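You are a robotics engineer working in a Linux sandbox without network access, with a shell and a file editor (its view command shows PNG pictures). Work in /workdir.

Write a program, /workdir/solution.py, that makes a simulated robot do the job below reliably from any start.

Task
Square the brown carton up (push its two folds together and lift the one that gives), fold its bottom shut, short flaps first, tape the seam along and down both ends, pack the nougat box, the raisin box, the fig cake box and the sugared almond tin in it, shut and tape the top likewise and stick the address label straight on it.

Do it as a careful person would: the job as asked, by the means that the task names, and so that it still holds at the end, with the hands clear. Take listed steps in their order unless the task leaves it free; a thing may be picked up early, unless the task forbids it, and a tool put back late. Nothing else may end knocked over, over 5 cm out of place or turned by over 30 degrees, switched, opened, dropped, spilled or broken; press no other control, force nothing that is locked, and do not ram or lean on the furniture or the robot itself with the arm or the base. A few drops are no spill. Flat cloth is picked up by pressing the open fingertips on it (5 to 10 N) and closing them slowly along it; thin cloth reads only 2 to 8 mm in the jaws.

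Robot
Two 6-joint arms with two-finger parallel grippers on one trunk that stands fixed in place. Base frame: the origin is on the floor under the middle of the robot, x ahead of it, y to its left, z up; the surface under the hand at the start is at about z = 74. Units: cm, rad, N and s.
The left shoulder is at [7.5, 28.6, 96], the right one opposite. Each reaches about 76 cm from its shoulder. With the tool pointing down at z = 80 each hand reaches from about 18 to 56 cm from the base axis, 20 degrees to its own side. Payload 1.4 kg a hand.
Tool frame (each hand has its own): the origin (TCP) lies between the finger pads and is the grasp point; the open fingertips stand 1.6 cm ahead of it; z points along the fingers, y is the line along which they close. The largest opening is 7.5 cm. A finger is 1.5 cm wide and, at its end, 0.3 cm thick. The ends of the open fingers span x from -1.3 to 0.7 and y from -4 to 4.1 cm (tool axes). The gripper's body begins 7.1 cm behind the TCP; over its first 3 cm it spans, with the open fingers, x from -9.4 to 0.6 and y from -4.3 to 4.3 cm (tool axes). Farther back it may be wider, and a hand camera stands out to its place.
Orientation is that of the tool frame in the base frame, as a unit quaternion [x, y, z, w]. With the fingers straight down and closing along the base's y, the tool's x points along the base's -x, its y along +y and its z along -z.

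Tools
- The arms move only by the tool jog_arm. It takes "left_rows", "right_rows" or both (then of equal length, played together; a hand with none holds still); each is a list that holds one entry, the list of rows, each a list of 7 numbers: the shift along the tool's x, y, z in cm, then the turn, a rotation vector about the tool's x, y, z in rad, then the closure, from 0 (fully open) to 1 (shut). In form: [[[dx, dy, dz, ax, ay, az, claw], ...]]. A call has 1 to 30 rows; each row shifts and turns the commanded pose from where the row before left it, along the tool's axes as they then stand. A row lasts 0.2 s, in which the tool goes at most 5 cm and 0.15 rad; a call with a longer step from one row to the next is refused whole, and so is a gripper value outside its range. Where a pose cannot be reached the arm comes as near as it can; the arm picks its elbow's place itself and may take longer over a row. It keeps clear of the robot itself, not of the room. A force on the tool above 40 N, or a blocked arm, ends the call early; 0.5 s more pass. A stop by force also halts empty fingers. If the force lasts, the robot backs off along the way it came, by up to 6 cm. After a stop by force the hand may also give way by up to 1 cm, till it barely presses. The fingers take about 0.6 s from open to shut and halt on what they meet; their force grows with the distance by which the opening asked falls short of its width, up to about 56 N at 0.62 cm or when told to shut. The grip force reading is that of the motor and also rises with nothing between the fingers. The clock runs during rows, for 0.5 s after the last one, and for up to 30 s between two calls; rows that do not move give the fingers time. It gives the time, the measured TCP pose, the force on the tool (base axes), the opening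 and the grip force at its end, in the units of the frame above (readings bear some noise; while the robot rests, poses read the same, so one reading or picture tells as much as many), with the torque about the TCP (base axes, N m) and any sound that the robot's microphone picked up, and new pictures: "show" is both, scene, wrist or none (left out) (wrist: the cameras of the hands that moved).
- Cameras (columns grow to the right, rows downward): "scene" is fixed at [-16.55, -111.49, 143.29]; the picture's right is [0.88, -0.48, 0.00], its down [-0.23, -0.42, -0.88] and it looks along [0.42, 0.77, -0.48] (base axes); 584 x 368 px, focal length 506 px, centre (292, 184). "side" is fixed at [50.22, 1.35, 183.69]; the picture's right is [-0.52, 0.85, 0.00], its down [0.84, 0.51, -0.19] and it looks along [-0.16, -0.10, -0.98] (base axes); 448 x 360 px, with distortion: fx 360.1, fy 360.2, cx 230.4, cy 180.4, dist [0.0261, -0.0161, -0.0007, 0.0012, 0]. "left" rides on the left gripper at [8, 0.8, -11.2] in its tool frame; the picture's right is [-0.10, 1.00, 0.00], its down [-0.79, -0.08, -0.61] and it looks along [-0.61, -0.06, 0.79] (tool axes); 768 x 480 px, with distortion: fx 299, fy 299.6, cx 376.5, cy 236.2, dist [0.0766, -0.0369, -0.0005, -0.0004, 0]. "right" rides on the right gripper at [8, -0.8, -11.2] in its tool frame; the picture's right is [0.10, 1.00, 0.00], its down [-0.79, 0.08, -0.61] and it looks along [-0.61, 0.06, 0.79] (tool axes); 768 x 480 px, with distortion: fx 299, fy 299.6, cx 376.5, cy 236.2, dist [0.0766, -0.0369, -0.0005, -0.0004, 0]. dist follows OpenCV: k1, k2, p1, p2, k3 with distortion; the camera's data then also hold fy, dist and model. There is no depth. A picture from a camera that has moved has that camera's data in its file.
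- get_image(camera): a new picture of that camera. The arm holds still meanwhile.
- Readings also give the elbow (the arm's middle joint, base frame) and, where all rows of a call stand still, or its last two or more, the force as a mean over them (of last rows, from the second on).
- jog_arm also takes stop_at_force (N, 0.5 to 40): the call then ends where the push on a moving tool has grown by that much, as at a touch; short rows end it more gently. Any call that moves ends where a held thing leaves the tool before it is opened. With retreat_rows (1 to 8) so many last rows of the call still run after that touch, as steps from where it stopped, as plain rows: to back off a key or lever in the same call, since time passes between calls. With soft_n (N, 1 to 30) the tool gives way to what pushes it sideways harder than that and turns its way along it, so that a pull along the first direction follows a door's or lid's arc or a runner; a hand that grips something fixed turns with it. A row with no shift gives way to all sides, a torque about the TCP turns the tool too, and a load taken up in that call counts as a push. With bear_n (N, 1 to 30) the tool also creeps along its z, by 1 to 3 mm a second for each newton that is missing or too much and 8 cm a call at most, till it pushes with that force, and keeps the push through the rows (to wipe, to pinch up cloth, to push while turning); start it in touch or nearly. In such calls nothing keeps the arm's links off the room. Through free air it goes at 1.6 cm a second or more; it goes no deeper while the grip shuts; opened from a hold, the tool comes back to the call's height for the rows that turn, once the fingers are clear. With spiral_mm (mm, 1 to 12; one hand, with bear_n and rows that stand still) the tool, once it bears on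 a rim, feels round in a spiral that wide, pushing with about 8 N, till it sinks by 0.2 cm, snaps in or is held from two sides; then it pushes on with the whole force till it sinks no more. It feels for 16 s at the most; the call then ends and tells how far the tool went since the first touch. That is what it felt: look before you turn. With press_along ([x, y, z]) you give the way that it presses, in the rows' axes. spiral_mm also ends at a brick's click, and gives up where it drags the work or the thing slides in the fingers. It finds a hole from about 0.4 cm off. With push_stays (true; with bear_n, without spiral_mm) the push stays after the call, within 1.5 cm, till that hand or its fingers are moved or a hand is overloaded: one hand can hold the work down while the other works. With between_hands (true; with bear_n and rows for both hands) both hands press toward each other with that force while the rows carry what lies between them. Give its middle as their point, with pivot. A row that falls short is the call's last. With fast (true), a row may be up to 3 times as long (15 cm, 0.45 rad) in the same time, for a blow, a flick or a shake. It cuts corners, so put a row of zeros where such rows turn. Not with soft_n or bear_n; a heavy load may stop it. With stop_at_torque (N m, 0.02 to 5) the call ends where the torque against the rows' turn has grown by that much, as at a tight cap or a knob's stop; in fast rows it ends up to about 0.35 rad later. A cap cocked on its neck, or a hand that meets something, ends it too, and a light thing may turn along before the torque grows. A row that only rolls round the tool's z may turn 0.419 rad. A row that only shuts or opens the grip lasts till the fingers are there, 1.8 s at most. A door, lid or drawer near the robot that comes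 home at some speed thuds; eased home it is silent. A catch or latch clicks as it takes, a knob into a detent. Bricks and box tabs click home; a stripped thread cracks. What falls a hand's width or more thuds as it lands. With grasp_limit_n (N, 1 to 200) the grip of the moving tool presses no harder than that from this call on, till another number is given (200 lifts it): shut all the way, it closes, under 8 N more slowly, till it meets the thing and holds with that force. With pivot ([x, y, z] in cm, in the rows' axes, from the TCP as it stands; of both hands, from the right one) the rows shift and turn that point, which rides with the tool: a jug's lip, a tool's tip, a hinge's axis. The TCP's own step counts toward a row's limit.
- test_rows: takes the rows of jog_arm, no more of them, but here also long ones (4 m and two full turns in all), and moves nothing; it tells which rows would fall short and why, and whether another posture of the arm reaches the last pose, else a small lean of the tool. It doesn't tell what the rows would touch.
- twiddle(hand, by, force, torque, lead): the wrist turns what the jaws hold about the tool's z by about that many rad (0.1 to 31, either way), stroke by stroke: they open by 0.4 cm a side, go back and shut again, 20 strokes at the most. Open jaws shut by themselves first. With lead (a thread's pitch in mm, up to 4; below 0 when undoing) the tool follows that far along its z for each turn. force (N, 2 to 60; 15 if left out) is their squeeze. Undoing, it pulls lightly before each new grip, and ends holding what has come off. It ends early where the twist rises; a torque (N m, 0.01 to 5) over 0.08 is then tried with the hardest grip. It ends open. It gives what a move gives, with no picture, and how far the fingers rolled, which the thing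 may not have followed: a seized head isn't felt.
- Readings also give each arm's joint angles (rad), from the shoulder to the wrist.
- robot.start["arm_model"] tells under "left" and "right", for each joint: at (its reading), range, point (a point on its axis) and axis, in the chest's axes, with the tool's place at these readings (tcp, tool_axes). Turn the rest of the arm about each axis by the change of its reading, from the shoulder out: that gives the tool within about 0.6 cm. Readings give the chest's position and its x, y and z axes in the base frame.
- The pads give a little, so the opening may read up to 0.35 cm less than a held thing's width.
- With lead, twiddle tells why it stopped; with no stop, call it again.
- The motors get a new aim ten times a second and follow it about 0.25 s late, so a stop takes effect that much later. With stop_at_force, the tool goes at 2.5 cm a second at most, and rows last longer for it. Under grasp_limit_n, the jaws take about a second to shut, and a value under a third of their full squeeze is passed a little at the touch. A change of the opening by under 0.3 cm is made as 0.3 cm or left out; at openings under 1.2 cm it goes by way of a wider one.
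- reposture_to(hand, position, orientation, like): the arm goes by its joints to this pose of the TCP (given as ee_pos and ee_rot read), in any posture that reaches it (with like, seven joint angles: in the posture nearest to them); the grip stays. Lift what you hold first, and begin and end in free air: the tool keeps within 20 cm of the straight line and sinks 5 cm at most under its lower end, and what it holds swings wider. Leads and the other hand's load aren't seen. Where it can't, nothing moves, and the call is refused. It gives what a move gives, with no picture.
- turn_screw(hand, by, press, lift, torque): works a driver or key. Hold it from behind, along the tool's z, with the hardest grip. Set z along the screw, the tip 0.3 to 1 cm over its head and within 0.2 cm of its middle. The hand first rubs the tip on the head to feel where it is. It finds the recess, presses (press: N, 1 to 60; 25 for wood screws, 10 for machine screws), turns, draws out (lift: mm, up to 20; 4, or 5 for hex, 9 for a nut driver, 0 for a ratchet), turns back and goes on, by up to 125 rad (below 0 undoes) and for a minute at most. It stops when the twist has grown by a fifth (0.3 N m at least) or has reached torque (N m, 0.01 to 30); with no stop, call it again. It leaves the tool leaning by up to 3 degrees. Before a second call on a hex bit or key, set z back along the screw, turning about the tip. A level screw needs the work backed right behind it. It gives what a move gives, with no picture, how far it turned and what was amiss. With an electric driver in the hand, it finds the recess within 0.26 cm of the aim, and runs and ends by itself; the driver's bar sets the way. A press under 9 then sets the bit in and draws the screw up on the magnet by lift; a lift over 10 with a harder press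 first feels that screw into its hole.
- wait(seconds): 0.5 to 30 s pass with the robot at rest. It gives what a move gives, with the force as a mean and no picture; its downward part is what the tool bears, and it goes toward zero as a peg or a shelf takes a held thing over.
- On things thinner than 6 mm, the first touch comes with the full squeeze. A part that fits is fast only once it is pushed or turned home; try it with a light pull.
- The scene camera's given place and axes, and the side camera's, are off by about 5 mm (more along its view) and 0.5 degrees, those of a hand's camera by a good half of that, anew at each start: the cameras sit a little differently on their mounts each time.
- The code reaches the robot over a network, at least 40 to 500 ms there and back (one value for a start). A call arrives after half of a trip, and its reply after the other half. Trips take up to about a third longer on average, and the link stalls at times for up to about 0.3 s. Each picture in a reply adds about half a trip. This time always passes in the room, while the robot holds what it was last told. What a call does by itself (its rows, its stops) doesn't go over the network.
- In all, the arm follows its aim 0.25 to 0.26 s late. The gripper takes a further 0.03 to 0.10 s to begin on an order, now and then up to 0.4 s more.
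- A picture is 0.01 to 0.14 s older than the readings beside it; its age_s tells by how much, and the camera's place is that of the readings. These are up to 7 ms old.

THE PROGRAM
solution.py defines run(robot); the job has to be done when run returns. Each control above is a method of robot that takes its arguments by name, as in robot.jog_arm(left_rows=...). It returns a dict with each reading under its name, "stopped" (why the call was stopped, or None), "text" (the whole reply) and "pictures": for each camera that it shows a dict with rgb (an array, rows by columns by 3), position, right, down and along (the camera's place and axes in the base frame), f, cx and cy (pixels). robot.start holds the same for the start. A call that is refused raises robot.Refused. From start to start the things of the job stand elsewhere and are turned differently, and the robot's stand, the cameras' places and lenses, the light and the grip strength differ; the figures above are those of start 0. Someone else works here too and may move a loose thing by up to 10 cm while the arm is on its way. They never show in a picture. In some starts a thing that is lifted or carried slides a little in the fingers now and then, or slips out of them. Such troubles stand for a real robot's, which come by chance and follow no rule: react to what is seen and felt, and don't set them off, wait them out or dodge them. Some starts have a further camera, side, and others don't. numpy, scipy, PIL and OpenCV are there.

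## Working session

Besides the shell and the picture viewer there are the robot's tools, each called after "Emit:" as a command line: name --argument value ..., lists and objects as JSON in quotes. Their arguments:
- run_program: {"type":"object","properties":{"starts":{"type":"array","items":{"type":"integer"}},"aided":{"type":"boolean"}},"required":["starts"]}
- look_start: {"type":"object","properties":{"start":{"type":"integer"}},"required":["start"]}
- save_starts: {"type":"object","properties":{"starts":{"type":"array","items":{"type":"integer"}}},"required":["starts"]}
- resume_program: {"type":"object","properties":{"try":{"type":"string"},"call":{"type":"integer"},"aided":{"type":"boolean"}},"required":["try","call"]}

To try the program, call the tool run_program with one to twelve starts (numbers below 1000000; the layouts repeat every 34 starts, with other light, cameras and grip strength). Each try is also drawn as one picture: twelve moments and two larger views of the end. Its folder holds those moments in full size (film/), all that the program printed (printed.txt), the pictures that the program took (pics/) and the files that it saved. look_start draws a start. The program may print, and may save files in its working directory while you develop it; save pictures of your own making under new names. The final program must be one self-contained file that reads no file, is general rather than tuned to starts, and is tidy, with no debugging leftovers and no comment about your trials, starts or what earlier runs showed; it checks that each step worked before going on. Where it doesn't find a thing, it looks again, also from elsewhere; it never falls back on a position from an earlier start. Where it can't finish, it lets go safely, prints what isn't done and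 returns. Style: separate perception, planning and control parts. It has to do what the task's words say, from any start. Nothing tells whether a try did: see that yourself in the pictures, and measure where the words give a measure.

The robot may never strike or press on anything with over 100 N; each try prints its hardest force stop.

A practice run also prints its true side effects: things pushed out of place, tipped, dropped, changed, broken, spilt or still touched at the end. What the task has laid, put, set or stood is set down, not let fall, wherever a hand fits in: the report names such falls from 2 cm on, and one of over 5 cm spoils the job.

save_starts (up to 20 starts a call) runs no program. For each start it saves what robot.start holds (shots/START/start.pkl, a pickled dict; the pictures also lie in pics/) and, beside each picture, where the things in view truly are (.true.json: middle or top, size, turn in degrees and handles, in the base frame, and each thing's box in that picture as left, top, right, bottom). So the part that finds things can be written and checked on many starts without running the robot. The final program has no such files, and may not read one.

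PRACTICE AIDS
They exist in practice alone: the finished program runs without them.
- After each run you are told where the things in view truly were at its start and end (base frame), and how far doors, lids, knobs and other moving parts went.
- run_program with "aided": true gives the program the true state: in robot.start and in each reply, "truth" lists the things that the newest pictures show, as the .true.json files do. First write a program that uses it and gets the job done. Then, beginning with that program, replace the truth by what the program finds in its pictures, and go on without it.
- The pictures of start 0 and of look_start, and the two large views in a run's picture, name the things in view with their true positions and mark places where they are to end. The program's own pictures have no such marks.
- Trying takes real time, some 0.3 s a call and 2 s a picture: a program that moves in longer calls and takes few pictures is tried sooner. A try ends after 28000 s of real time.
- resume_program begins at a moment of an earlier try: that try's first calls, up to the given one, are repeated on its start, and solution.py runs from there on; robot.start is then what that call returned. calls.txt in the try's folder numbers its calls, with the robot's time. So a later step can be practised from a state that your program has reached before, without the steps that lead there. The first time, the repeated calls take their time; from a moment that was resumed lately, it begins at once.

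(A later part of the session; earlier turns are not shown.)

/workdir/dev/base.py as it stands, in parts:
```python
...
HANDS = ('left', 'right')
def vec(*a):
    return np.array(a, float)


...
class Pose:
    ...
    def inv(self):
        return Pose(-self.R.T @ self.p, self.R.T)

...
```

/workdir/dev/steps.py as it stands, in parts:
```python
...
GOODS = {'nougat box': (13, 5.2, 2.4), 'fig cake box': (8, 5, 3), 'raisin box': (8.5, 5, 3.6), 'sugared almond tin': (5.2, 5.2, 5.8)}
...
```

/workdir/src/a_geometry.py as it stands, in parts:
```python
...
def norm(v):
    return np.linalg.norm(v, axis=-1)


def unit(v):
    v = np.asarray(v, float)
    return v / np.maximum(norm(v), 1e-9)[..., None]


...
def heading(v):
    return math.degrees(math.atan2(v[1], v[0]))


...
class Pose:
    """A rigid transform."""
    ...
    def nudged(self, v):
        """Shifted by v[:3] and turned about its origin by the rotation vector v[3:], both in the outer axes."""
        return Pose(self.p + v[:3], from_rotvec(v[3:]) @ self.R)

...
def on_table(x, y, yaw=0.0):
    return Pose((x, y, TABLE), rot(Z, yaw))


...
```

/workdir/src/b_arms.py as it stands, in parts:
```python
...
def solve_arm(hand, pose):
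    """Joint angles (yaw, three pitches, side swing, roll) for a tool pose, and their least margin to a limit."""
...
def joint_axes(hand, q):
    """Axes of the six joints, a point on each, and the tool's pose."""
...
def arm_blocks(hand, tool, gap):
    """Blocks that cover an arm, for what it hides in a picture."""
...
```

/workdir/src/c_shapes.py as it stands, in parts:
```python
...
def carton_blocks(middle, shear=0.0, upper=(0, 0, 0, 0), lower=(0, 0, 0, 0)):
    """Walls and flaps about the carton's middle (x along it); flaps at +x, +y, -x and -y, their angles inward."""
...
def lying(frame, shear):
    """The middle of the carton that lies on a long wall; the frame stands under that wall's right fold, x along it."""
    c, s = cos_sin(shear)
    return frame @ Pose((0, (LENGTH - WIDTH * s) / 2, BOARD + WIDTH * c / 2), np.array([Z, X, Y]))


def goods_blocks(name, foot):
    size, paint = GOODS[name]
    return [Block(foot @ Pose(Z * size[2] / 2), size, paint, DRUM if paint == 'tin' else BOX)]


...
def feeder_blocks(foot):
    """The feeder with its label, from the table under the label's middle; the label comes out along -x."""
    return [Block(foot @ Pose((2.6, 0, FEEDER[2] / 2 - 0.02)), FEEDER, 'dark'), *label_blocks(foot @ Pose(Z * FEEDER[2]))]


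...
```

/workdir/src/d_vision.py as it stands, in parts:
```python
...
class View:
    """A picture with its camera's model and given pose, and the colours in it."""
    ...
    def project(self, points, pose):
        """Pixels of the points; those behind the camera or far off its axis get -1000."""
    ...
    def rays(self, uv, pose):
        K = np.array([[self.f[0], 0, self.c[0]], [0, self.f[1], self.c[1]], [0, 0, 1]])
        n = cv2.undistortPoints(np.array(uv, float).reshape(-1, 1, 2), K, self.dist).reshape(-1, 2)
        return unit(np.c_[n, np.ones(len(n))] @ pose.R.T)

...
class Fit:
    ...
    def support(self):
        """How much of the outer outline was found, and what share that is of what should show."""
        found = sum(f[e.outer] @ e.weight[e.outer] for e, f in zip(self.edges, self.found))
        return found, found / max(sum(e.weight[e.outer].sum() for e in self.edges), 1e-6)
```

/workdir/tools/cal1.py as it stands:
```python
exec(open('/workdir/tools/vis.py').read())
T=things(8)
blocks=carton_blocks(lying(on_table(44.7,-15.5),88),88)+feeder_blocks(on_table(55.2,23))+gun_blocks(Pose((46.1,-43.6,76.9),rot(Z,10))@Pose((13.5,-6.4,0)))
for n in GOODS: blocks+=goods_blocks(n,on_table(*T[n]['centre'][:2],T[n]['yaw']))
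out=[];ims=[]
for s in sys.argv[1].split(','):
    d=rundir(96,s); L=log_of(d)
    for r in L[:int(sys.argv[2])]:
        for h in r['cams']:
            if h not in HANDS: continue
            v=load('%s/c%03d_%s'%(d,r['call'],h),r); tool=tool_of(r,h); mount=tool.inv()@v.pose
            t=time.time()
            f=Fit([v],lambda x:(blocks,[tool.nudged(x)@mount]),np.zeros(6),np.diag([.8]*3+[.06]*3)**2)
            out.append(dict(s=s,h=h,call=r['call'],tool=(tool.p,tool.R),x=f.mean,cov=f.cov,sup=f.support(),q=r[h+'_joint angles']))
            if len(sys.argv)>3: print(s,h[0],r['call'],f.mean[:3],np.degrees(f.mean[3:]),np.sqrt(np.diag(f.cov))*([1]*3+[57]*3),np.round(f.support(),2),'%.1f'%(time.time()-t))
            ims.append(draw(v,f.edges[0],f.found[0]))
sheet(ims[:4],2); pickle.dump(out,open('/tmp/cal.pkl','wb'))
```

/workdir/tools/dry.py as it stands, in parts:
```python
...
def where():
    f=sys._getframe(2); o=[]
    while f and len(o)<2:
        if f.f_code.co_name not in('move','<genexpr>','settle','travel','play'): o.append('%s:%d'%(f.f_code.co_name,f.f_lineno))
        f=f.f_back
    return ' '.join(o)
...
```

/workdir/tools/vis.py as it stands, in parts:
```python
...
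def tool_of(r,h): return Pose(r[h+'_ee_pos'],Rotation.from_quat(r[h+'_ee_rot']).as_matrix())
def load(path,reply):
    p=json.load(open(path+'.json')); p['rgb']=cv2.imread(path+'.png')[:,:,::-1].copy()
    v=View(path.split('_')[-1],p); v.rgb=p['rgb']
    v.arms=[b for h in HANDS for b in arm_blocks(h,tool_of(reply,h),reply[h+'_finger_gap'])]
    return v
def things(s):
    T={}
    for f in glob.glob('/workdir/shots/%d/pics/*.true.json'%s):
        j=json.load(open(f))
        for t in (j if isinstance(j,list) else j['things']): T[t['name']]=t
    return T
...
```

View /workdir/view/a.png

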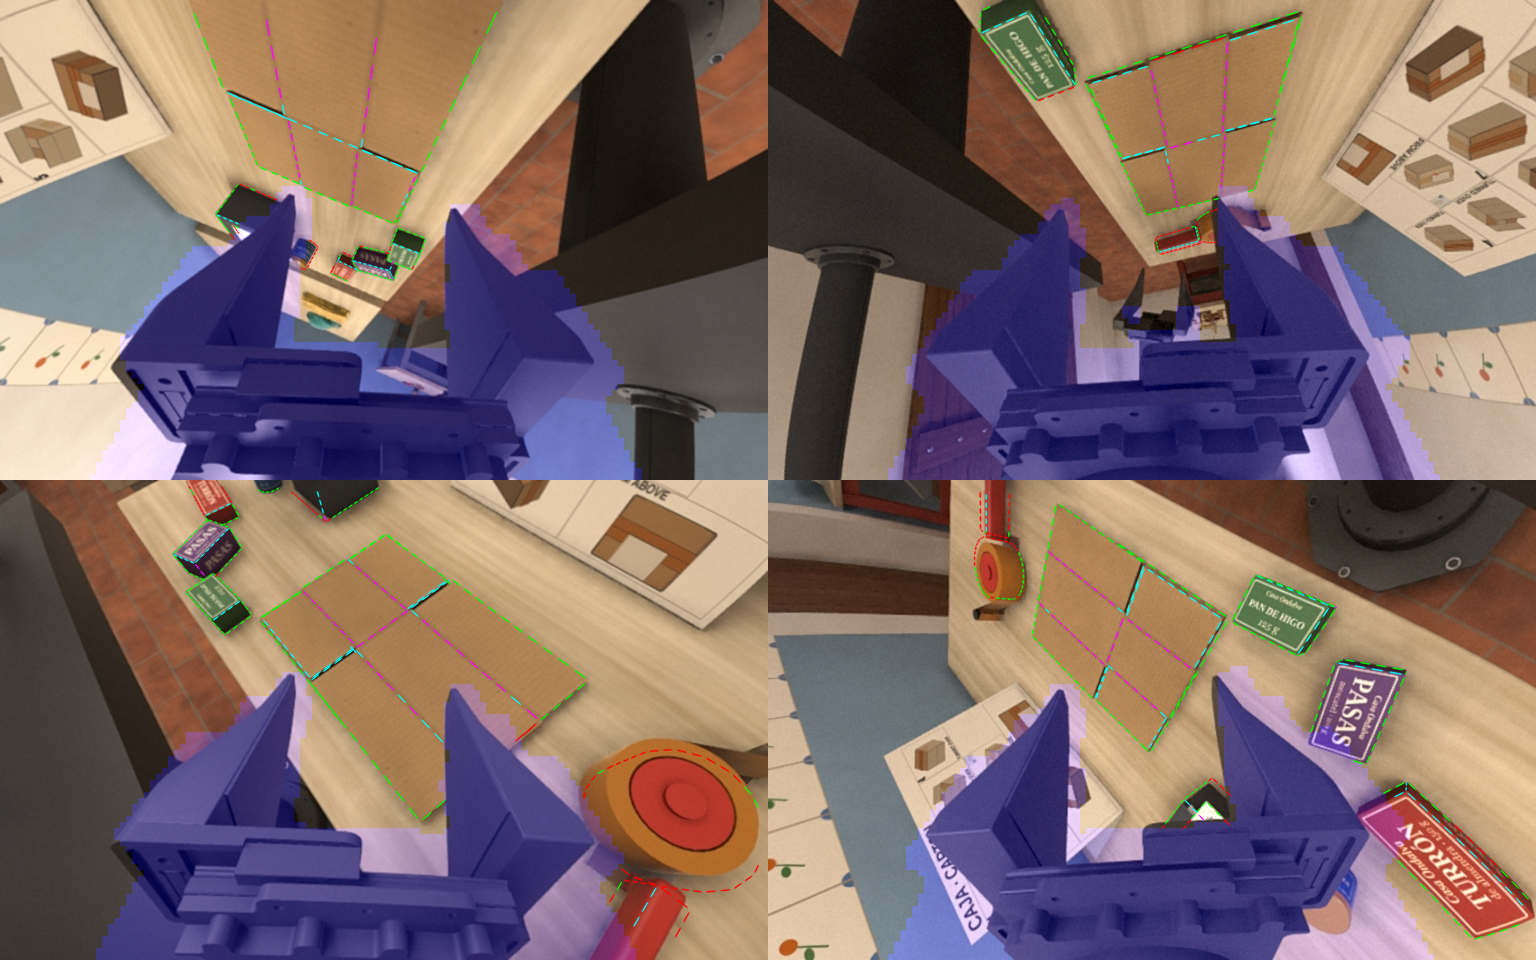

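```bash
cd /workdir; sed -i 's|+gun_blocks(Pose((46.1,-43.6,76.9),rot(Z,10))@Pose((13.5,-6.4,0)))||' tools/cal1.py; python3 tools/cal1.py 8,42,76 999; cat > tools/cal2.py <<'E'
exec(open('/workdir/tools/vis.py').read())
D=pickle.load(open('/tmp/cal.pkl','rb'))
def jac(h,P):
    q=solve_arm(h,P)[0]; ax,o,_=joint_axes(h,q)
    return q,np.r_[np.cross(ax,P.p-o).T,ax.T],ax,o
for s in ('8','42','76'):
  for h in HANDS:
    R=[d for d in D if d['s']==s and d['h']==h and d['sup'][1]>0.55]
    x=np.array([d['x'] for d in R]); k=np.array([1]*3+[57.3]*3)
    print(s,h,len(R),'mean',x.mean(0)*k,'sd',x.std(0)*k)
    if s=='76':
      for d in R:
        P=Pose(*d['tool']); q,J,ax,o=jac(h,P)
        print('   ',d['call'],q,'dq',np.degrees(np.linalg.solve(J,d['x'])).round(1),'tool',(P.R.T@d['x'][:3]).round(1),np.degrees(P.R.T@d['x'][3:]).round(1))
E
python3 tools/cal2.py
```

```text
8 left 26 mean [ 0.29 -0.06 -0.43  0.02  2.14  0.68] sd [0.29 0.33 0.32 0.81 0.53 0.25]
8 right 26 mean [ 0.26 -0.32 -0.6  -0.99  2.66 -0.24] sd [0.5  0.68 0.46 1.03 0.67 0.54]
42 left 26 mean [ 0.18  0.02 -0.23  0.23  2.41  1.02] sd [0.4  0.38 0.41 0.82 0.69 0.28]
42 right 24 mean [ 0.2  -0.36 -0.54 -1.14  2.67 -0.18] sd [0.41 0.54 0.43 1.21 1.1  0.54]
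76 left 26 mean [ 0.14  0.59 -0.02  0.35  2.14  0.79] sd [0.29 0.42 0.3  0.84 0.81 0.38]
    5 [-0.22  0.08  1.67  1.2  -0.52 -1.48] dq [ 2.   2.6 -2.3  2.4 -0.5 -1.1] tool [ 1.1  0.3 -0.1] [ 1.4  0.  -2. ]
    10 [-0.02  0.11  1.86  1.14 -0.79  0.49] dq [ 0.6  1.1 -1.4  3.2  0.5 -0.2] tool [ 0.1  0.3 -0.4] [-1.2  1.2 -2.3]
    14 [ 0.56  0.59  1.83  1.29 -1.    0.01] dq [-0.2  0.5 -1.4  2.8  0.1  0.4] tool [ 0.3 -0.5 -0.2] [-0.2  1.1 -1.9]
    18 [-0.15 -0.17  2.41  0.56 -0.51 -0.92] dq [ 2.2  1.7 -0.9  1.6 -0.1 -1. ] tool [ 0.9  0.4 -0.2] [ 0.5  1.1 -1.9]
    23 [-0.09 -0.22  2.63  0.25 -0.76  1.5 ] dq [-0.3  0.6 -1.   3.   0.7  0.5] tool [-0.   0.4  0.1] [-2.1 -0.4 -2.1]
    27 [-0.09 -0.21  2.63  0.24 -0.77  1.5 ] dq [-0.   0.4 -1.   3.   0.6  0.6] tool [-0.1  0.3  0. ] [-1.8 -0.5 -2.3]
    31 [ 0.01 -0.28  2.04  1.02 -0.23 -1.58] dq [ 1.3  0.8 -0.7  1.1 -0.5 -0.2] tool [ 0.5 -0.1 -0.1] [ 0.8 -0.  -1.2]
    35 [-0.31  0.3   1.57  0.99 -0.49  1.09] dq [ 1.2  3.6 -5.5  6.5 -0.2 -0.4] tool [-0.7  0.1 -0.4] [-3.1  1.5 -2.7]
    40 [ 0.31 -0.09  1.89  1.27 -0.7  -1.39] dq [ 0.9  1.7 -1.3  1.4 -0.2  0.2] tool [ 0.3  0.2 -0.2] [ 0.7  0.  -2. ]
    44 [ 0.16  0.11  1.93  1.14 -0.64 -0.84] dq [ 1.2  1.1 -1.2  1.8  0.3  0.1] tool [ 0.3  0.3 -0.4] [ 0.3  0.6 -2.1]
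    48 [-0.45 -0.01  2.11  0.7  -0.07 -1.36] dq [ 2.5  2.  -2.1  2.2 -0.7 -1.4] tool [1.3 0.3 0.2] [ 1.9  0.6 -1.2]
    52 [-0.46 -0.    2.11  0.69 -0.06 -1.36] dq [ 2.1  2.  -2.1  2.1 -0.4 -1.4] tool [1.1 0.3 0.2] [ 1.8  0.7 -0.7]
    56 [-0.47  0.26  1.99  0.45 -0.25 -1.06] dq [ 2.7  2.1 -2.8  3.6 -0.7 -1.3] tool [ 1.6  0.7 -0.1] [ 1.7  1.5 -1.7]
    61 [-0.12  0.31  1.73  0.95 -0.55  1.59] dq [-0.1  3.1 -4.7  5.5  0.3  0.7] tool [-0.  -0.3  0. ] [-3.3 -0.3 -2.7]
    65 [ 0.01  0.32  2.09  1.02 -0.89  0.27] dq [ 0.9  1.  -1.3  2.9  0.5 -0.5] tool [ 0.1  0.2 -0.5] [-0.5  1.  -2.1]
    69 [ 0.56  0.41  1.81  1.15 -0.93  1.81] dq [-0.8  1.2 -3.2  3.8 -0.7  0.9] tool [ 1.   0.1 -0.1] [-1.8  0.1 -1.9]
    73 [-0.31  0.03  1.93  1.04 -0.5  -0.28] dq [ 2.2  1.8 -1.3  2.7  0.2 -1.4] tool [ 0.5  1.  -0.4] [-0.   1.8 -2. ]
    77 [-0.32  0.04  1.93  1.03 -0.49 -0.28] dq [ 1.   0.4  0.1  1.4  1.1 -0.7] tool [ 0.7  0.7 -0.1] [-0.8  1.5 -1.1]
    81 [ 0.18  0.16  1.94  0.84 -0.41 -1.46] dq [ 1.1  1.6 -2.2  2.2 -0.4  0. ] tool [ 0.5  0.2 -0.2] [ 1.1 -0.  -1.6]
    85 [-0.   -0.31  2.02  0.97 -0.31 -1.52] dq [ 1.8  1.4 -1.2  1.4 -0.7 -0.6] tool [ 0.8  0.  -0.1] [ 1.   0.2 -1.4]
    89 [-0.4  -0.32  2.32  0.68  0.11 -1.21] dq [ 1.6  0.5 -0.1  0.6  0.2 -0.8] tool [ 0.9 -0.1  0.1] [ 0.7  1.3 -0.5]
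    93 [ 0.21  0.58  1.7   1.27 -0.9  -0.09] dq [ 0.4  1.4 -2.5  3.5  0.6  0.1] tool [-0.  -0.2 -0.5] [-0.3  1.2 -2.2]
    97 [ 0.15  0.49  1.68  1.14 -0.71 -0.44] dq [ 1.   1.8 -2.4  2.9  0.4  0.3] tool [ 0.   0.4 -0.5] [ 0.3  1.1 -2.5]
    101 [ 0.15  0.5   1.69  1.13 -0.71 -0.45] dq [ 0.7  1.8 -2.5  2.9  0.5  0.1] tool [ 0.   0.3 -0.4] [ 0.2  1.3 -2.1]
    105 [-0.28  0.47  1.25  1.27  0.13 -1.54] dq [ 0.9  1.8 -3.2  2.5  0.2  0.1] tool [ 0.7  0.2 -0. ] [ 1.3  0.4 -0.8]
    110 [-0.46  0.09  1.96  0.81 -0.21  0.98] dq [ 0.5  1.1 -1.7  3.8  1.   0.6] tool [-0.1  0.7 -0.2] [-3.1  0.8 -1.7]
76 right 26 mean [ 0.22 -0.33 -0.63 -1.1   2.79 -0.03] sd [0.47 0.68 0.4  1.08 0.86 0.61]
    3 [ 0.08 -0.27  2.33  0.69  0.48  1.55] dq [-1.   2.8 -0.5  1.2 -0.2  0.7] tool [1.  0.6 0.6] [-2.6  0.6  1.7]
    8 [-0.58 -0.19  2.61  0.63  1.08 -1.84] dq [ 3.5  3.1 -2.3 -1.9 -1.3 -6.2] tool [0.3 0.8 1.2] [ 2.2 -1.6  3.6]
    12 [ 0.27  0.45  1.6   1.06  0.58 -1.38] dq [ 0.5  2.7 -5.2  5.4 -2.3 -0.8] tool [-0.2  0.4 -0.1] [ 3.  -1.8  2. ]
    16 [ 0.33  0.44  1.71  0.81  0.35 -1.06] dq [-0.8  3.6 -4.6  5.  -0.5  0.5] tool [-0.8 -0.3  0.3] [3.4 1.2 1.6]
    20 [0.4  0.28 1.58 1.14 0.01 1.74] dq [-1.2  0.3  1.2  0.7 -0.6  0.5] tool [0.8 1.1 0.7] [-2.3  0.4  0.6]
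    25 [0.39 0.28 1.58 1.13 0.02 1.74] dq [-0.8  0.2  1.1  0.8 -0.8  0.6] tool [0.6 1.1 0.5] [-2.2  0.6  0.2]
    29 [ 0.22  0.47  1.6   0.99  0.53 -0.18] dq [ 0.2  3.2 -3.7  4.1 -0.9  0.5] tool [-0.  -0.3  0.3] [1.4 3.  1.1]
    33 [ 0.87 -0.48  2.72  0.06 -0.55  1.68] dq [-4.6  1.2  1.4 -1.9  2.7  3.2] tool [1.  1.3 1.2] [-2.2  0.5 -1. ]
    38 [-0.22  0.26  1.97  1.1   1.   -0.02] dq [ 0.9  3.2 -3.1  2.9 -0.6 -0.1] tool [-0.4  0.1  0.3] [0.8 2.4 2.1]
    42 [0.05 0.4  1.62 1.07 0.22 1.77] dq [ 0.5 -1.2  3.1 -1.  -1.  -0.7] tool [-0.1  1.1  0.5] [-1.1  0.8  0.4]
    46 [ 0.5  -0.38  2.34  0.53 -0.09  1.65] dq [-2.8  1.5  1.  -0.2  1.1  1.6] tool [1.  1.3 1. ] [-2.6  0.4  0.4]
    50 [ 0.51 -0.37  2.34  0.52 -0.1   1.64] dq [-2.4  1.4  0.9 -0.   0.9  1.5] tool [0.9 1.2 0.9] [-2.5  0.4  0.2]
    54 [ 0.42  0.04  2.07  0.54 -0.02  1.39] dq [ 1.2  3.7 -3.2  3.2 -2.1  0.2] tool [-0.2  0.2  0.8] [-3.4  2.2 -1.3]
    58 [ 0.29 -0.34  1.89  1.22  0.25  1.36] dq [-2.4  2.1 -0.3  1.9  0.3  2.5] tool [1.3 0.3 0.5] [-2.9  1.2  0.6]
    63 [ 0.49 -0.21  2.53  0.14 -0.22 -1.77] dq [-0.9  4.8 -5.8  5.6 -0.1  0.1] tool [-0.2  0.4  1. ] [ 4.5 -1.6 -0.5]
    67 [-0.18 -0.31  2.03  1.2   0.5   1.81] dq [-1.   2.6 -0.4  1.5 -0.2  0.8] tool [0.8 0.6 0.6] [-2.8 -0.3  1.8]
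    71 [-0.2   0.36  1.82  1.13  0.87 -0.23] dq [ 0.7  2.8 -2.8  2.8 -0.5 -0.3] tool [-0.3  0.1  0.3] [1.1 2.1 1.9]
    75 [-0.2   0.36  1.82  1.13  0.87 -0.22] dq [ 0.4  2.9 -2.7  2.6 -0.5 -0.3] tool [-0.4 -0.   0.2] [1.  1.9 2.2]
    79 [ 0.25 -0.05  2.25  0.45  0.07  0.9 ] dq [-0.8  4.3 -4.4  4.7 -0.3  0.2] tool [ 0.6 -0.3  0.5] [-3.1  3.4  0.9]
    83 [ 0.01  0.11  1.88  1.17  0.59 -0.3 ] dq [ 0.1  3.3 -2.8  3.1 -0.8  0.8] tool [-0.3 -0.2  0.1] [1.6 2.6 1.1]
    87 [-0.04  0.48  1.86  0.96  0.68 -0.71] dq [ 0.6  2.9 -2.5  2.1 -0.3 -0.3] tool [-0.3  0.1  0.6] [1.9 1.5 1.5]
    91 [ 0.45  0.13  1.7   0.94  0.29 -0.48] dq [-1.1  2.7 -1.9  2.8 -0.3  1.2] tool [-0.1 -1.1  0.5] [2.1 2.5 0.8]
    95 [-0.24  0.38  1.88  1.07  0.89  0.9 ] dq [ 2.1  2.8 -3.4  2.6 -0.9 -1.8] tool [-0.5  0.2  0.7] [-1.4  2.8  2. ]
    99 [-0.25  0.39  1.87  1.08  0.89  0.9 ] dq [ 1.   2.9 -3.6  3.4 -1.  -1.1] tool [-0.3  0.   0.2] [-1.2  2.5  2.6]
    103 [ 0.78 -0.25  2.44  0.33 -0.42  1.41] dq [-3.5  1.   0.8 -0.4  1.5  2.6] tool [1.4 0.9 1.1] [-2.3  1.  -0.6]
    108 [-0.14  0.7   1.48  1.24  0.82 -1.38] dq [ 1.6  1.7 -2.   1.4 -0.9 -1.9] tool [0.3 0.2 1. ] [ 2.1 -0.9  1.7]
```

```bash
cd /workdir; cat > tools/cal3.py <<'E'
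exec(open('/workdir/tools/vis.py').read())
D=[d for d in pickle.load(open('/tmp/cal.pkl','rb')) if d['sup'][1]>0.55]
def jac(h,P):
    q=solve_arm(h,P)[0]; ax,o,_=joint_axes(h,q)
    return q,np.r_[np.cross(ax,P.p-o).T,ax.T],ax,o
def torque(P,ax,o):
    pts=[((o[1]+o[2])/2,12,2),((o[2]+o[3])/2,10,3),((o[3]+o[4])/2,4.5,4),(o[4],3.5,5),(P@vec(-3.4,0,-10),8,6)]
    t=np.zeros(6)
    for p,w,n in pts: t[:n]+=(np.cross(ax,p-o)@(-Z*w))[:n]
    return t/100
keys=sorted({(d['s'],d['h']) for d in D})
def build(d,use):
    P=Pose(*d['tool']); q,J,ax,o=jac(d['h'],P); t=torque(P,ax,o); k=keys.index((d['s'],d['h']))
    M=np.zeros((6,6)); M[:3,:3]=P.R; M[3:,3:]=P.R; lever=P.R@vec(8,0,-11.2); M[:3,3:]=np.cross(P.R.T,-lever).T
    own=np.zeros((6,len(keys),12)); own[:,k]=np.c_[J,M]
    sh=[]
    if 'c' in use: sh+=[J[:,j]*t[j] for j in range(1,6)]
    if 'p' in use: sh+=[J[:,j]*np.tanh(t[j]/0.03) for j in range(1,6)]
    if 'g' in use: sh+=[J[:,j]*q[j] for j in range(6)]
    if 'b' in use: sh+=[np.r_[np.cross(a,P.p-o[0]),a]*t[1] for a in (ax[1],X,Y)]+[np.r_[e,0,0,0] for e in np.eye(3)]
    if 'k' in use: sh+=[np.r_[P.R@e,0,0,0] for e in np.eye(3)]+[np.r_[ax[4]*1,0,0,0]]
    d['t']=t; d['q']=q
    return np.c_[own.reshape(6,-1),np.array(sh).T.reshape(6,-1)]
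for use in ('','c','p','cp','cpg','cpb','cpgbk'):
    A=np.array([build(d,use) for d in D]); W=np.array([np.linalg.cholesky(np.linalg.inv(d['cov']+np.diag([.05]*3+[.001]*3)**2)).T for d in D]); y=np.array([d['x'] for d in D])
    prior=np.r_[np.tile([.03]*6+[.25]*3+[.005]*3,len(keys)),np.full(A.shape[2]-12*len(keys),1.0)]
    WA=(W@A); Wy=(W@y[...,None])[...,0]; w=np.ones(len(D))
    for _ in range(5):
        a=(WA*w[:,None,None]).reshape(-1,A.shape[2]); x=np.linalg.solve(a.T@a+np.diag(prior**-2),a.T@(Wy*w[:,None]).ravel())
        m=norm(WA@x-Wy); w=1/np.sqrt(1+(m/4)**2)
    r=y-A@x
    print(use,'maha med %.1f'%np.median(m),'res',np.median(abs(r),0)*1.48*([1]*3+[57.3]*3),'shared',(x[12*len(keys):]*57.3).round(2))
    if use in('c','cp'):
        for k,v in zip(keys,x[:12*len(keys)].reshape(-1,12)): print('   ',k,np.degrees(v[:6]).round(1),v[6:9].round(2),np.degrees(v[9:]).round(2))
print(np.percentile([d['t'] for d in D],[5,50,95],axis=0))
E
python3 tools/cal3.py
```

```text
 maha med 4.8 res [0.37 0.33 0.26 0.4  0.61 0.4 ] shared []
c maha med 4.1 res [0.33 0.32 0.21 0.41 0.56 0.4 ] shared [-0.12 -0.02  0.03 -1.21  2.06]
    ('42', 'left') [ 0.8  1.9 -2.   3.4  0.1  0.3] [-0.05 -0.17  0.74] [-0.46 -0.22  0.04]
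    ('42', 'right') [-0.4  2.5 -1.8  3.  -0.9  0.2] [-0.07  0.16  0.3 ] [ 0.28  0.16 -0.05]
    ('76', 'left') [ 0.9  1.8 -1.9  3.2  0.2 -0.2] [0.26 0.24 0.27] [-0.88 -0.13 -0.06]
    ('76', 'right') [-0.3  2.4 -1.9  3.3 -1.1  0.1] [-0.01  0.33  0.54] [ 0.45  0.14 -0.1 ]
    ('8', 'left') [ 0.8  1.8 -1.7  3.1  0.1 -0.2] [-0.38  0.03  0.84] [-0.03 -0.41 -0.  ]
    ('8', 'right') [-0.4  2.6 -2.1  3.2 -1.1 -0. ] [0.14 0.41 0.54] [ 0.3  -0.   -0.12]
p maha med 4.7 res [0.37 0.31 0.25 0.36 0.65 0.43] shared [ 1.03 -1.82  0.11 -0.05  0.06]
cp maha med 4.1 res [0.34 0.32 0.2  0.37 0.6  0.38] shared [-0.14 -0.02 -0.14 -1.55  6.33  2.31 -1.91  0.08  0.09 -0.21]
    ('42', 'left') [ 0.8 -0.3 -0.1  3.4  0.2  0.3] [-0.04 -0.17  0.73] [-0.46 -0.24  0.04]
    ('42', 'right') [-0.4  0.4  0.1  3.  -0.9  0.2] [-0.04  0.16  0.26] [ 0.28  0.13 -0.05]
    ('76', 'left') [ 0.9 -0.4  0.   3.2  0.2 -0.1] [0.27 0.23 0.26] [-0.88 -0.15 -0.06]
    ('76', 'right') [-0.3  0.3 -0.   3.3 -1.1  0.2] [0.02 0.33 0.51] [ 0.46  0.1  -0.1 ]
    ('8', 'left') [ 0.8 -0.4  0.2  3.1  0.1 -0.2] [-0.37  0.03  0.83] [-0.04 -0.43 -0.  ]
    ('8', 'right') [-0.4  0.4 -0.2  3.2 -1.1 -0. ] [0.17 0.42 0.51] [ 0.31 -0.03 -0.12]
cpg maha med 3.7 res [0.23 0.28 0.23 0.38 0.43 0.31] shared [ -0.13   0.18  -0.51   3.57 -15.76   2.64  -3.74   0.24   0.1    0.73  -1.06   0.26   0.21  -0.19   1.81   0.05]
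cpb maha med 2.6 res [0.18 0.2  0.15 0.26 0.53 0.24] shared [ -2.13  -0.14   0.16  -0.09   8.55  -0.85   1.54   0.09   0.07  -0.28   2.2    0.04  -0.1   81.04 -12.74   4.47]
cpgbk maha med 2.6 res [0.18 0.18 0.15 0.26 0.5  0.24] shared [ -1.04   0.02   0.15   1.05   0.18   1.17  -0.21   0.13   0.06   0.08  -0.3    1.38  -0.02  -0.     0.49   0.02   0.94   0.04  -0.1   70.75 -11.91  -3.88   6.27   7.77  -3.73 -16.93]
[[ 0.    2.86  4.09 -0.46 -0.42 -0.06]
 [ 0.    6.22  5.38  0.25  0.07 -0.01]
 [ 0.    8.99  5.95  0.94  0.4   0.06]]
```

```bash
cd /workdir; cat >> tools/vis.py <<'E'
def start_views(s):
    r=pickle.load(open('/workdir/shots/%d/start.pkl'%s,'rb')); V={}
    for n,p in r['pictures'].items():
        v=V[n]=View(n,p); v.rgb=p['rgb']; v.arms=[b for h in HANDS for b in arm_blocks(h,tool_of(r,h),r[h+'_finger_gap'])]
    return r,V
def true_flat(T):
    t=T['brown carton']; return on_table(*t['centre'][:2],t['yaw']+90)@Pose((0,-11,0))
def true_blocks(T):
    b=carton_blocks(lying(true_flat(T),88),88)
    if 'address label' in T: t=T['address label']; b+=feeder_blocks(on_table(*t['centre'][:2],t['yaw']+90))
    for n in GOODS:
        if n in T: b+=goods_blocks(n,on_table(*T[n]['centre'][:2],T[n]['yaw']))
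    return b
E
cat > tools/cal4.py <<'E'
exec(open('/workdir/tools/vis.py').read())
out=[]
for s in sorted(int(x) for x in os.listdir('/workdir/shots')):
    T=things(s); r,V=start_views(s); blocks=true_blocks(T); line='%3d '%s
    for h in HANDS:
        v=V[h]; tool=tool_of(r,h); mount=tool.inv()@v.pose
        f=Fit([v],lambda x:(blocks,[tool.nudged(x)@mount]),np.zeros(6),np.diag([.8]*3+[.06]*3)**2)
        line+='%s %s %.2f  '%(f.mean[:3].round(1),np.degrees(f.mean[3:]).round(1),f.support()[1])
        out.append((s,h,f.mean,f.support()[1]))
    for h in ('scene','side'):
        if h not in V: continue
        v=V[h]; f=Fit([v],lambda x:(blocks,[v.pose.nudged(x)]),np.zeros(6),np.diag([.6]*3+[.009]*3)**2)
        p=vec(45,-5,74); e=v.project(p,v.pose.nudged(f.mean)); d=v.rays(e,v.pose)[0]
        out.append((s,h,np.r_[v.pose.p+d*(74-v.pose.p[2])/d[2]-p,0,0,0],f.support()[1]))
    if s<12 or s>33: print(line,tool_of(r,'left').p.round(0),'label yaw',T.get('address label',{}).get('yaw'))
for h in HANDS+('scene','side'):
    x=np.array([o[2] for o in out if o[1]==h])*([1]*3+[57.3]*3); print(h,len(x),np.median(x,0),x.std(0),np.percentile([o[3] for o in out if o[1]==h],[0,10,50]))
E
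python3 tools/cal4.py
```

```text
  0 [-0.2 -1.  -0. ] [-2.1 -1.1  3.1] 0.77  [-0.   0.1 -0.3] [ 1.4 -1.6  2.3] 0.63   [27.  7. 98.] label yaw -90.0
  1 [-0.5  0.3  0.6] [-1.9 -0.9  3.3] 0.71  [ 0.4 -1.3 -1.3] [-0.5  0.7  4.5] 0.60   [26. 46. 96.] label yaw -101.0
  2 [1.2 1.3 0.8] [ 0.9  0.9 -0.2] 0.55  [ 0.1 -0.1  0. ] [ 1.6 -0.2 -1.7] 0.56   [30. 40. 96.] label yaw -90.0
  3 [-0.9 -0.2  0.1] [-1.1 -2.9  3.4] 0.77  [-0.4 -0.3  0. ] [ 1.1 -1.9  0.1] 0.57   [29. 17. 98.] label yaw -96.0
  4 [-0.  -0.1 -0.5] [-0.4 -2.1  0.2] 0.69  [ 0.2  1.  -0.2] [ 0.1 -3.3  0.2] 0.66   [31. 24. 99.] label yaw -100.0Traceback (most recent call last):
  File "/workdir/tools/cal4.py", line 4, in <module>
    T=things(s); r,V=start_views(s); blocks=true_blocks(T); line='%3d '%s
                                            ~~~~~~~~~~~^^^
  File "<string>", line 48, in true_blocks
  File "<string>", line 46, in true_flat
KeyError: 'brown carton'
```

```bash
cd /workdir; python3 - <<'E'
s=open('tools/vis.py').read()
s=s.replace("""    t=T['brown carton']; return on_table(*t['centre'][:2],t['yaw']+90)@Pose((0,-11,0))""","""    t=T['brown carton back wall']; return on_table(*t['centre'][:2],heading(-np.array(t['axis'])))@Pose((0,4,0))""")
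s=s.replace("""    T={}
    for f in glob.glob('/workdir/shots/%d/pics/*.true.json'%s):""","""    T={}
    for f in [f for k in range(s%34,1000,34) for f in glob.glob('/workdir/shots/%d/pics/*.true.json'%k)]:""")
open('tools/vis.py','w').write(s)
E
python3 tools/cal4.py
```

```text
  0 [-0.2 -1.  -0. ] [-2.1 -1.1  3.1] 0.77  [-0.   0.1 -0.3] [ 1.4 -1.6  2.3] 0.63   [27.  7. 98.] label yaw -90.0
  1 [-0.6  0.3  0.7] [-1.9 -0.9  3.4] 0.71  [ 0.3 -1.1 -1.3] [-0.5  0.6  4.4] 0.59   [26. 46. 96.] label yaw -101.0
  2 [1.2 1.3 0.8] [ 0.9  0.9 -0.2] 0.55  [ 0.2 -0.1  0.1] [ 1.6 -0.1 -1.7] 0.56   [30. 40. 96.] label yaw -90.0
  3 [-0.9 -0.2  0.1] [-1.1 -3.   3.4] 0.77  [-0.5 -0.2  0. ] [ 1.1 -2.1 -0. ] 0.56   [29. 17. 98.] label yaw -96.0
  4 [-0.  -0.  -0.5] [-0.4 -2.1  0.1] 0.69  [-0.   0.6 -0.2] [ 0.6 -3.8  0.2] 0.66   [31. 24. 99.] label yaw -100.0
  5 [-0.3 -0.2 -0.3] [-0.5 -2.9  0.6] 0.69  [ 0.5 -0.5  0.2] [ 1.3  2.8 -2.8] 0.56   [30. 15. 96.] label yaw -67.0
  6 [ 0.2  1.2 -0.4] [3.4 2.2 1.7] 0.73  [ 0.1 -0.4  0. ] [ 0.6 -2.3  1.3] 0.70   [31. 14. 98.] label yaw -91.0
  7 [ 0.1 -0.6 -0.1] [-0.4 -3.5  0.7] 0.69  [-0.2  0.   0.4] [-0.7 -1.2  2.8] 0.69   [ 31.  12. 101.] label yaw -122.0
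  8 [ 0.1  0.  -0.3] [0.2 1.2 1. ] 0.78  [ 0.5 -1.  -0.2] [-2.8  1.1  0.2] 0.67   [35. 25. 96.] label yaw -90.0
  9 [-0.2  0.6  0.1] [0.9 2.4 1.9] 0.70  [-0.4  0.2  0.5] [ 0.9 -0.2 -1.1] 0.67   [32. 11. 96.] label yaw -85.0
 10 [-0.5 -0.2  0.4] [ 0.2  0.4 -0.5] 0.72  [ 0.1 -0.5  0.6] [1.3 1.  1.6] 0.67   [26. 47. 96.] label yaw -84.0
 11 [-1.2  0.   0.7] [ 1.  -0.7 -0.6] 0.70  [0.7 0.3 0.4] [ 0.2 -1.4  2.8] 0.71   [24. 48. 96.] label yaw -95.0
 34 [-0.4  0.3  0.5] [ 1.8 -3.4  2.9] 0.62  [-0.1  0.1  0. ] [ 0.6 -1.3  2.2] 0.66   [ 27.  45. 102.] label yaw -90.0
 35 [-0.  -0.2 -0.4] [-1.2  0.2  3.4] 0.68  [-0.3 -1.2 -0.2] [-0.7  0.9  4. ] 0.64   [30. 13. 96.] label yaw -101.0
 68 [-0.3  0.8  1. ] [ 1.6 -3.   2.5] 0.63  [0.2 0.2 0.3] [ 0.4 -0.8  2.1] 0.60   [27. 45. 96.] label yaw -90.0
100 [-1.4  0.7  0.1] [ 1.3 -4.2 -0.8] 0.77  [-0.  -0.5  0.1] [1.2 0.5 0.5] 0.67   [ 25.  47. 100.] label yaw -99.0
777 [0.4 0.  1.3] [-0.8  3.2 -2.3] 0.66  [ 0.3 -0.3 -0. ] [-0.6  0.1  4.8] 0.68   [ 28.  44. 101.] label yaw -94.0
888 [-0.3 -0.3 -0.2] [-0.4 -2.3 -0.1] 0.68  [ 0.1  0.8 -0.5] [ 0.2 -3.3  0.6] 0.71   [35. 26. 96.] label yaw -100.0
1000 [-0.8  0.5  0.9] [ 0.7 -1.2 -5. ] 0.68  [ 0.2 -0.5  0.4] [ 0.  -1.  -6.3] 0.60   [28. 44. 96.] label yaw -90.0
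2001 [ 0.3  0.3 -0.2] [ 2.9  1.4 -2.5] 0.68  [ 0.7 -0.1  0. ] [-1.2  1.6  4.8] 0.69   [32. 11. 96.] label yaw -94.0
30002 [-1.2  0.6  0.8] [ 0.5 -1.3 -4.7] 0.78  [-0.1 -0.1  0.4] [-0.9 -0.4 -6.3] 0.67   [28. 43. 96.] label yaw -90.0
400003 [0.4 0.9 1.1] [ 0.2  3.  -1.2] 0.62  [ 0.1 -0.4 -0.3] [ 1.5 -2.6 -2.1] 0.69   [29. 41. 96.] label yaw -76.0
left 44 [-0.3   0.32  0.33  0.34 -1.05  0.2 ] [0.52 0.55 0.65 1.41 2.37 2.15] [0.55 0.61 0.69]
right 44 [ 0.12 -0.18  0.03 -0.22 -0.34  0.67] [0.33 0.53 0.39 1.16 1.77 2.86] [0.39 0.56 0.66]
scene 44 [0.44 0.26 0.   0.   0.   0.  ] [1.02 1.75 0.   0.   0.   0.  ] [0.35 0.61 0.67]
side 44 [-0.02 -0.02  0.    0.    0.    0.  ] [0.43 0.35 0.   0.   0.   0.  ] [0.47 0.65 0.68]
```

```bash
cd /workdir; cat > tools/cal5.py <<'E'
exec(open('/workdir/tools/cal3.py').read().split('keys=')[0])
for h in HANDS:
  H=[d for d in D if d['h']==h]
  def build(d,use):
    P=Pose(*d['tool']); q,J,ax,o=jac(d['h'],P); t=torque(P,ax,o); k=('8','42','76').index(d['s'])
    M=np.zeros((6,6)); M[:3,:3]=P.R; M[3:,3:]=P.R; lever=P.R@vec(8,0,-11.2); M[:3,3:]=np.cross(P.R.T,-lever).T
    own=np.zeros((6,3,6)); own[:,k]=M
    sh=list(J.T); pr=[.04]*6
    if 'c' in use: sh+=[J[:,j]*(t[j]-(0,6,5.3,.2,0,0)[j]) for j in range(1,6)]; pr+=[.01,.01,.05,.05,.05]
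    if 'p' in use: sh+=[J[:,j]*np.tanh(t[j]/0.02) for j in range(3,6)]; pr+=[.02]*3
    if 'g' in use: sh+=[J[:,j]*(q[j]-(0,0,2,1,0,0)[j]) for j in range(6)]; pr+=[.02]*6
    if 'h' in use: sh+=[J[:,j]*f(q[j]) for j in range(6) for f in (np.sin,np.cos)]; pr+=[.02]*12
    if 'H' in use: sh+=[J[:,j]*f(2*q[j]) for j in range(6) for f in (np.sin,np.cos)]; pr+=[.01]*12
    if 'b' in use: sh+=[np.r_[e,0,0,0] for e in np.eye(3)]; pr+=[1]*3
    if 't' in use: sh+=[np.r_[np.cross(a,P.p-o[0]),a] for a in (X,Y)]; pr+=[.02]*2
    if 'l' in use: sh+=[np.r_[unit(o[j+1]-o[j]),0,0,0] for j in range(4)]; pr+=[.5]*4
    return np.c_[own.reshape(6,-1),np.array(sh).T],np.r_[np.tile([.25]*3+[.005]*3,3),pr]
  for use in ('','c','p','g','h','H','b','t','bt','l','btc','btp','btg','btl','btcpghHl'):
    A=np.array([build(d,use)[0] for d in H]); prior=build(H[0],use)[1]
    W=np.array([np.linalg.cholesky(np.linalg.inv(d['cov']+np.diag([.05]*3+[.001]*3)**2)).T for d in H]); y=np.array([d['x'] for d in H])
    WA=(W@A); Wy=(W@y[...,None])[...,0]; w=np.ones(len(H))
    for _ in range(5):
        a=(WA*w[:,None,None]).reshape(-1,A.shape[2]); x=np.linalg.solve(a.T@a+np.diag(prior**-2),a.T@(Wy*w[:,None]).ravel())
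        m=norm(WA@x-Wy); w=1/np.sqrt(1+(m/4)**2)
    r=y-A@x; v=np.where(prior>.1,x,x*57.3)
    print(h[0],use,'maha %.1f'%np.median(m),np.median(abs(r),0)*1.48*([1]*3+[57.3]*3),v[18:].round(1) if len(use)<4 else '')
    if use=='btc': print(v[:18].reshape(3,6))
E
python3 tools/cal5.py
```

```text
l  maha 4.9 [0.3  0.22 0.18 0.27 0.51 0.29] [ 1.2  0.8 -1.9  3.6 -0.3 -0.4]
l c maha 4.2 [0.26 0.2  0.17 0.27 0.67 0.28] [ 0.8  1.1 -1.9  3.2  0.2 -0.1 -0.1  0.  -0.  -1.2 -0.1]
l p maha 4.4 [0.3  0.19 0.21 0.25 0.56 0.28] [ 1.1  0.8 -1.8  3.3 -0.1 -0.3  0.1 -0.2 -0. ]
l g maha 3.6 [0.19 0.14 0.21 0.19 0.58 0.25] [ 0.8  1.8 -2.5  3.3 -0.2 -0.1 -1.  -0.7  0.1 -0.5  0.2  0. ]
l h maha 3.2 [0.19 0.14 0.19 0.24 0.52 0.24] [ 0.2 -1.3 -3.1  4.2 -2.3 -0.  -1.1  0.5 -0.2  3.2  0.5 -0.4 -1.1 -0.2 -0.7  2.1  0.   0. ]
l H maha 3.2 [0.19 0.14 0.19 0.23 0.55 0.26] [ 0.6  0.9 -2.6  3.7 -0.7 -0.  -0.6  0.1 -0.1  1.  -0.2 -0.1 -0.3  0.4 -0.4  0.5  0.   0. ]
l b maha 3.1 [0.19 0.15 0.19 0.28 0.54 0.27] [ 0.6 -0.7  0.7  2.5 -0.2  0.3  1.3 -0.1 -0.2]
l t maha 3.8 [0.33 0.23 0.19 0.34 0.55 0.28] [ 0.7  2.5 -1.2  2.4 -0.3  0.2  0.3 -1.7]
l bt maha 2.6 [0.18 0.13 0.14 0.17 0.53 0.26] [ 0.2  0.4  0.4  2.3 -0.3  0.7  1.1 -0.  -0.4  0.3 -1.1]
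l l maha 3.6 [0.16 0.24 0.15 0.24 0.52 0.26] [ 1.  -0.3  0.1  2.8 -0.  -0.2  0.5  0.4  0.4 -0.3]
l btc maha 2.3 [0.15 0.13 0.12 0.17 0.48 0.22] [ 0.2  0.4  0.4  2.3 -0.2  0.7  0.  -0.1  0.5  0.3  0.1  1.1 -0.  -0.3  0.1 -1.3]
[[-0.16  0.1   0.32  0.3  -0.34  0.16]
 [ 0.12 -0.19  0.16 -0.14 -0.13 -0.23]
 [ 0.47  0.29 -0.31 -0.59 -0.06  0.  ]]
l btp maha 2.3 [0.17 0.12 0.14 0.18 0.56 0.23] [ 0.2  0.6  0.4  2.  -0.1  0.7  0.1  0.   0.   1.  -0.  -0.2  0.2 -1.2]
l btg maha 2.2 [0.18 0.12 0.11 0.16 0.49 0.19] [ 0.3  0.6 -0.5  2.9 -0.3  0.6 -0.4  0.1 -0.1 -0.5 -0.1 -0.1  0.9 -0.  -0.6  0.3 -1.1]
l btl maha 2.4 [0.16 0.15 0.13 0.16 0.52 0.24] [ 0.2  0.8  0.   2.3 -0.2  0.7  1.1 -0.1 -0.5  0.2 -1.1 -0.3  0.1  0.1 -0.2]
l btcpghHl maha 2.0 [0.15 0.15 0.11 0.17 0.4  0.19] 
r  maha 4.7 [0.38 0.53 0.35 0.66 0.71 0.51] [-0.8  1.3 -1.8  3.4 -0.6  0.5]
r c maha 4.2 [0.39 0.5  0.34 0.65 0.47 0.51] [-0.4  1.9 -2.2  3.3 -1.   0.2 -0.1 -0.1 -0.  -1.2  4.6]
r p maha 4.4 [0.36 0.47 0.35 0.56 0.58 0.54] [-0.8  1.4 -2.   3.6 -0.5  0.5  0.   0.1  0.2]
r g maha 4.2 [0.28 0.47 0.3  0.59 0.35 0.44] [-0.3  2.3 -2.3  3.1 -0.7  0.2 -1.  -1.  -0.1  0.1  0.1  0. ]
r h maha 3.8 [0.29 0.45 0.29 0.6  0.57 0.41] [-1.6  2.  -1.8  1.5  0.5  0.2 -1.   1.2 -0.9  0.3 -0.6  0.1  1.5  1.2 -0.6 -1.   0.2  0.5]
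r H maha 3.8 [0.28 0.46 0.3  0.59 0.62 0.35] [-0.9  2.2 -2.3  2.8 -0.3  0.4 -0.5  0.5 -0.5  0.2  0.1  0.3  0.7 -0.1 -0.4 -0.1 -0.1  0.2]
r b maha 3.5 [0.2  0.33 0.34 0.45 0.66 0.38] [ 0.4 -0.6  0.8  2.6 -0.7 -0.6  1.5 -0.4 -0.1]
r t maha 4.5 [0.37 0.46 0.34 0.58 0.88 0.48] [-0.7  2.2 -1.6  2.9 -1.   0.5  0.6 -0.7]
r bt maha 3.4 [0.26 0.36 0.22 0.27 0.65 0.36] [ 0.4  0.3  0.2  3.1 -1.1 -0.5  1.3 -0.2 -0.7  0.5 -0.8]
r l maha 4.0 [0.4  0.51 0.4  0.75 0.58 0.41] [-0.6  0.2  0.2  2.7 -0.8  0.3  0.6  0.6  0.1 -0. ]
r btc maha 3.0 [0.24 0.25 0.18 0.29 0.49 0.3 ] [ 0.5  0.4  0.3  3.1 -1.2 -0.6  0.1 -0.   0.6  0.8  4.4  1.4 -0.3 -0.5  0.8 -1.1]
[[ 0.09  0.28  0.2  -0.    0.03  0.05]
 [-0.   -0.01 -0.01 -0.13  0.11 -0.09]
 [ 0.02  0.24  0.23  0.17  0.16 -0.1 ]]
r btp maha 2.9 [0.21 0.28 0.2  0.29 0.44 0.28] [ 0.5  0.4  0.4  2.7 -1.1 -0.5  0.2  0.1  0.2  1.4 -0.3 -0.4  0.6 -0.8]
r btg maha 3.1 [0.25 0.31 0.17 0.35 0.46 0.37] [ 0.6  0.7 -0.7  3.7 -1.1 -0.6 -0.4 -0.3 -0.6 -0.8 -0.2 -0.   1.2 -0.3 -1.   0.7 -1.1]
r btl maha 3.1 [0.28 0.29 0.16 0.28 0.63 0.35] [ 0.4  0.7 -0.4  3.2 -1.1 -0.5  1.7 -0.1 -1.   0.6 -0.6 -0.2 -0.1 -0.3 -0.3]
r btcpghHl maha 2.7 [0.21 0.27 0.18 0.29 0.42 0.23] 
```

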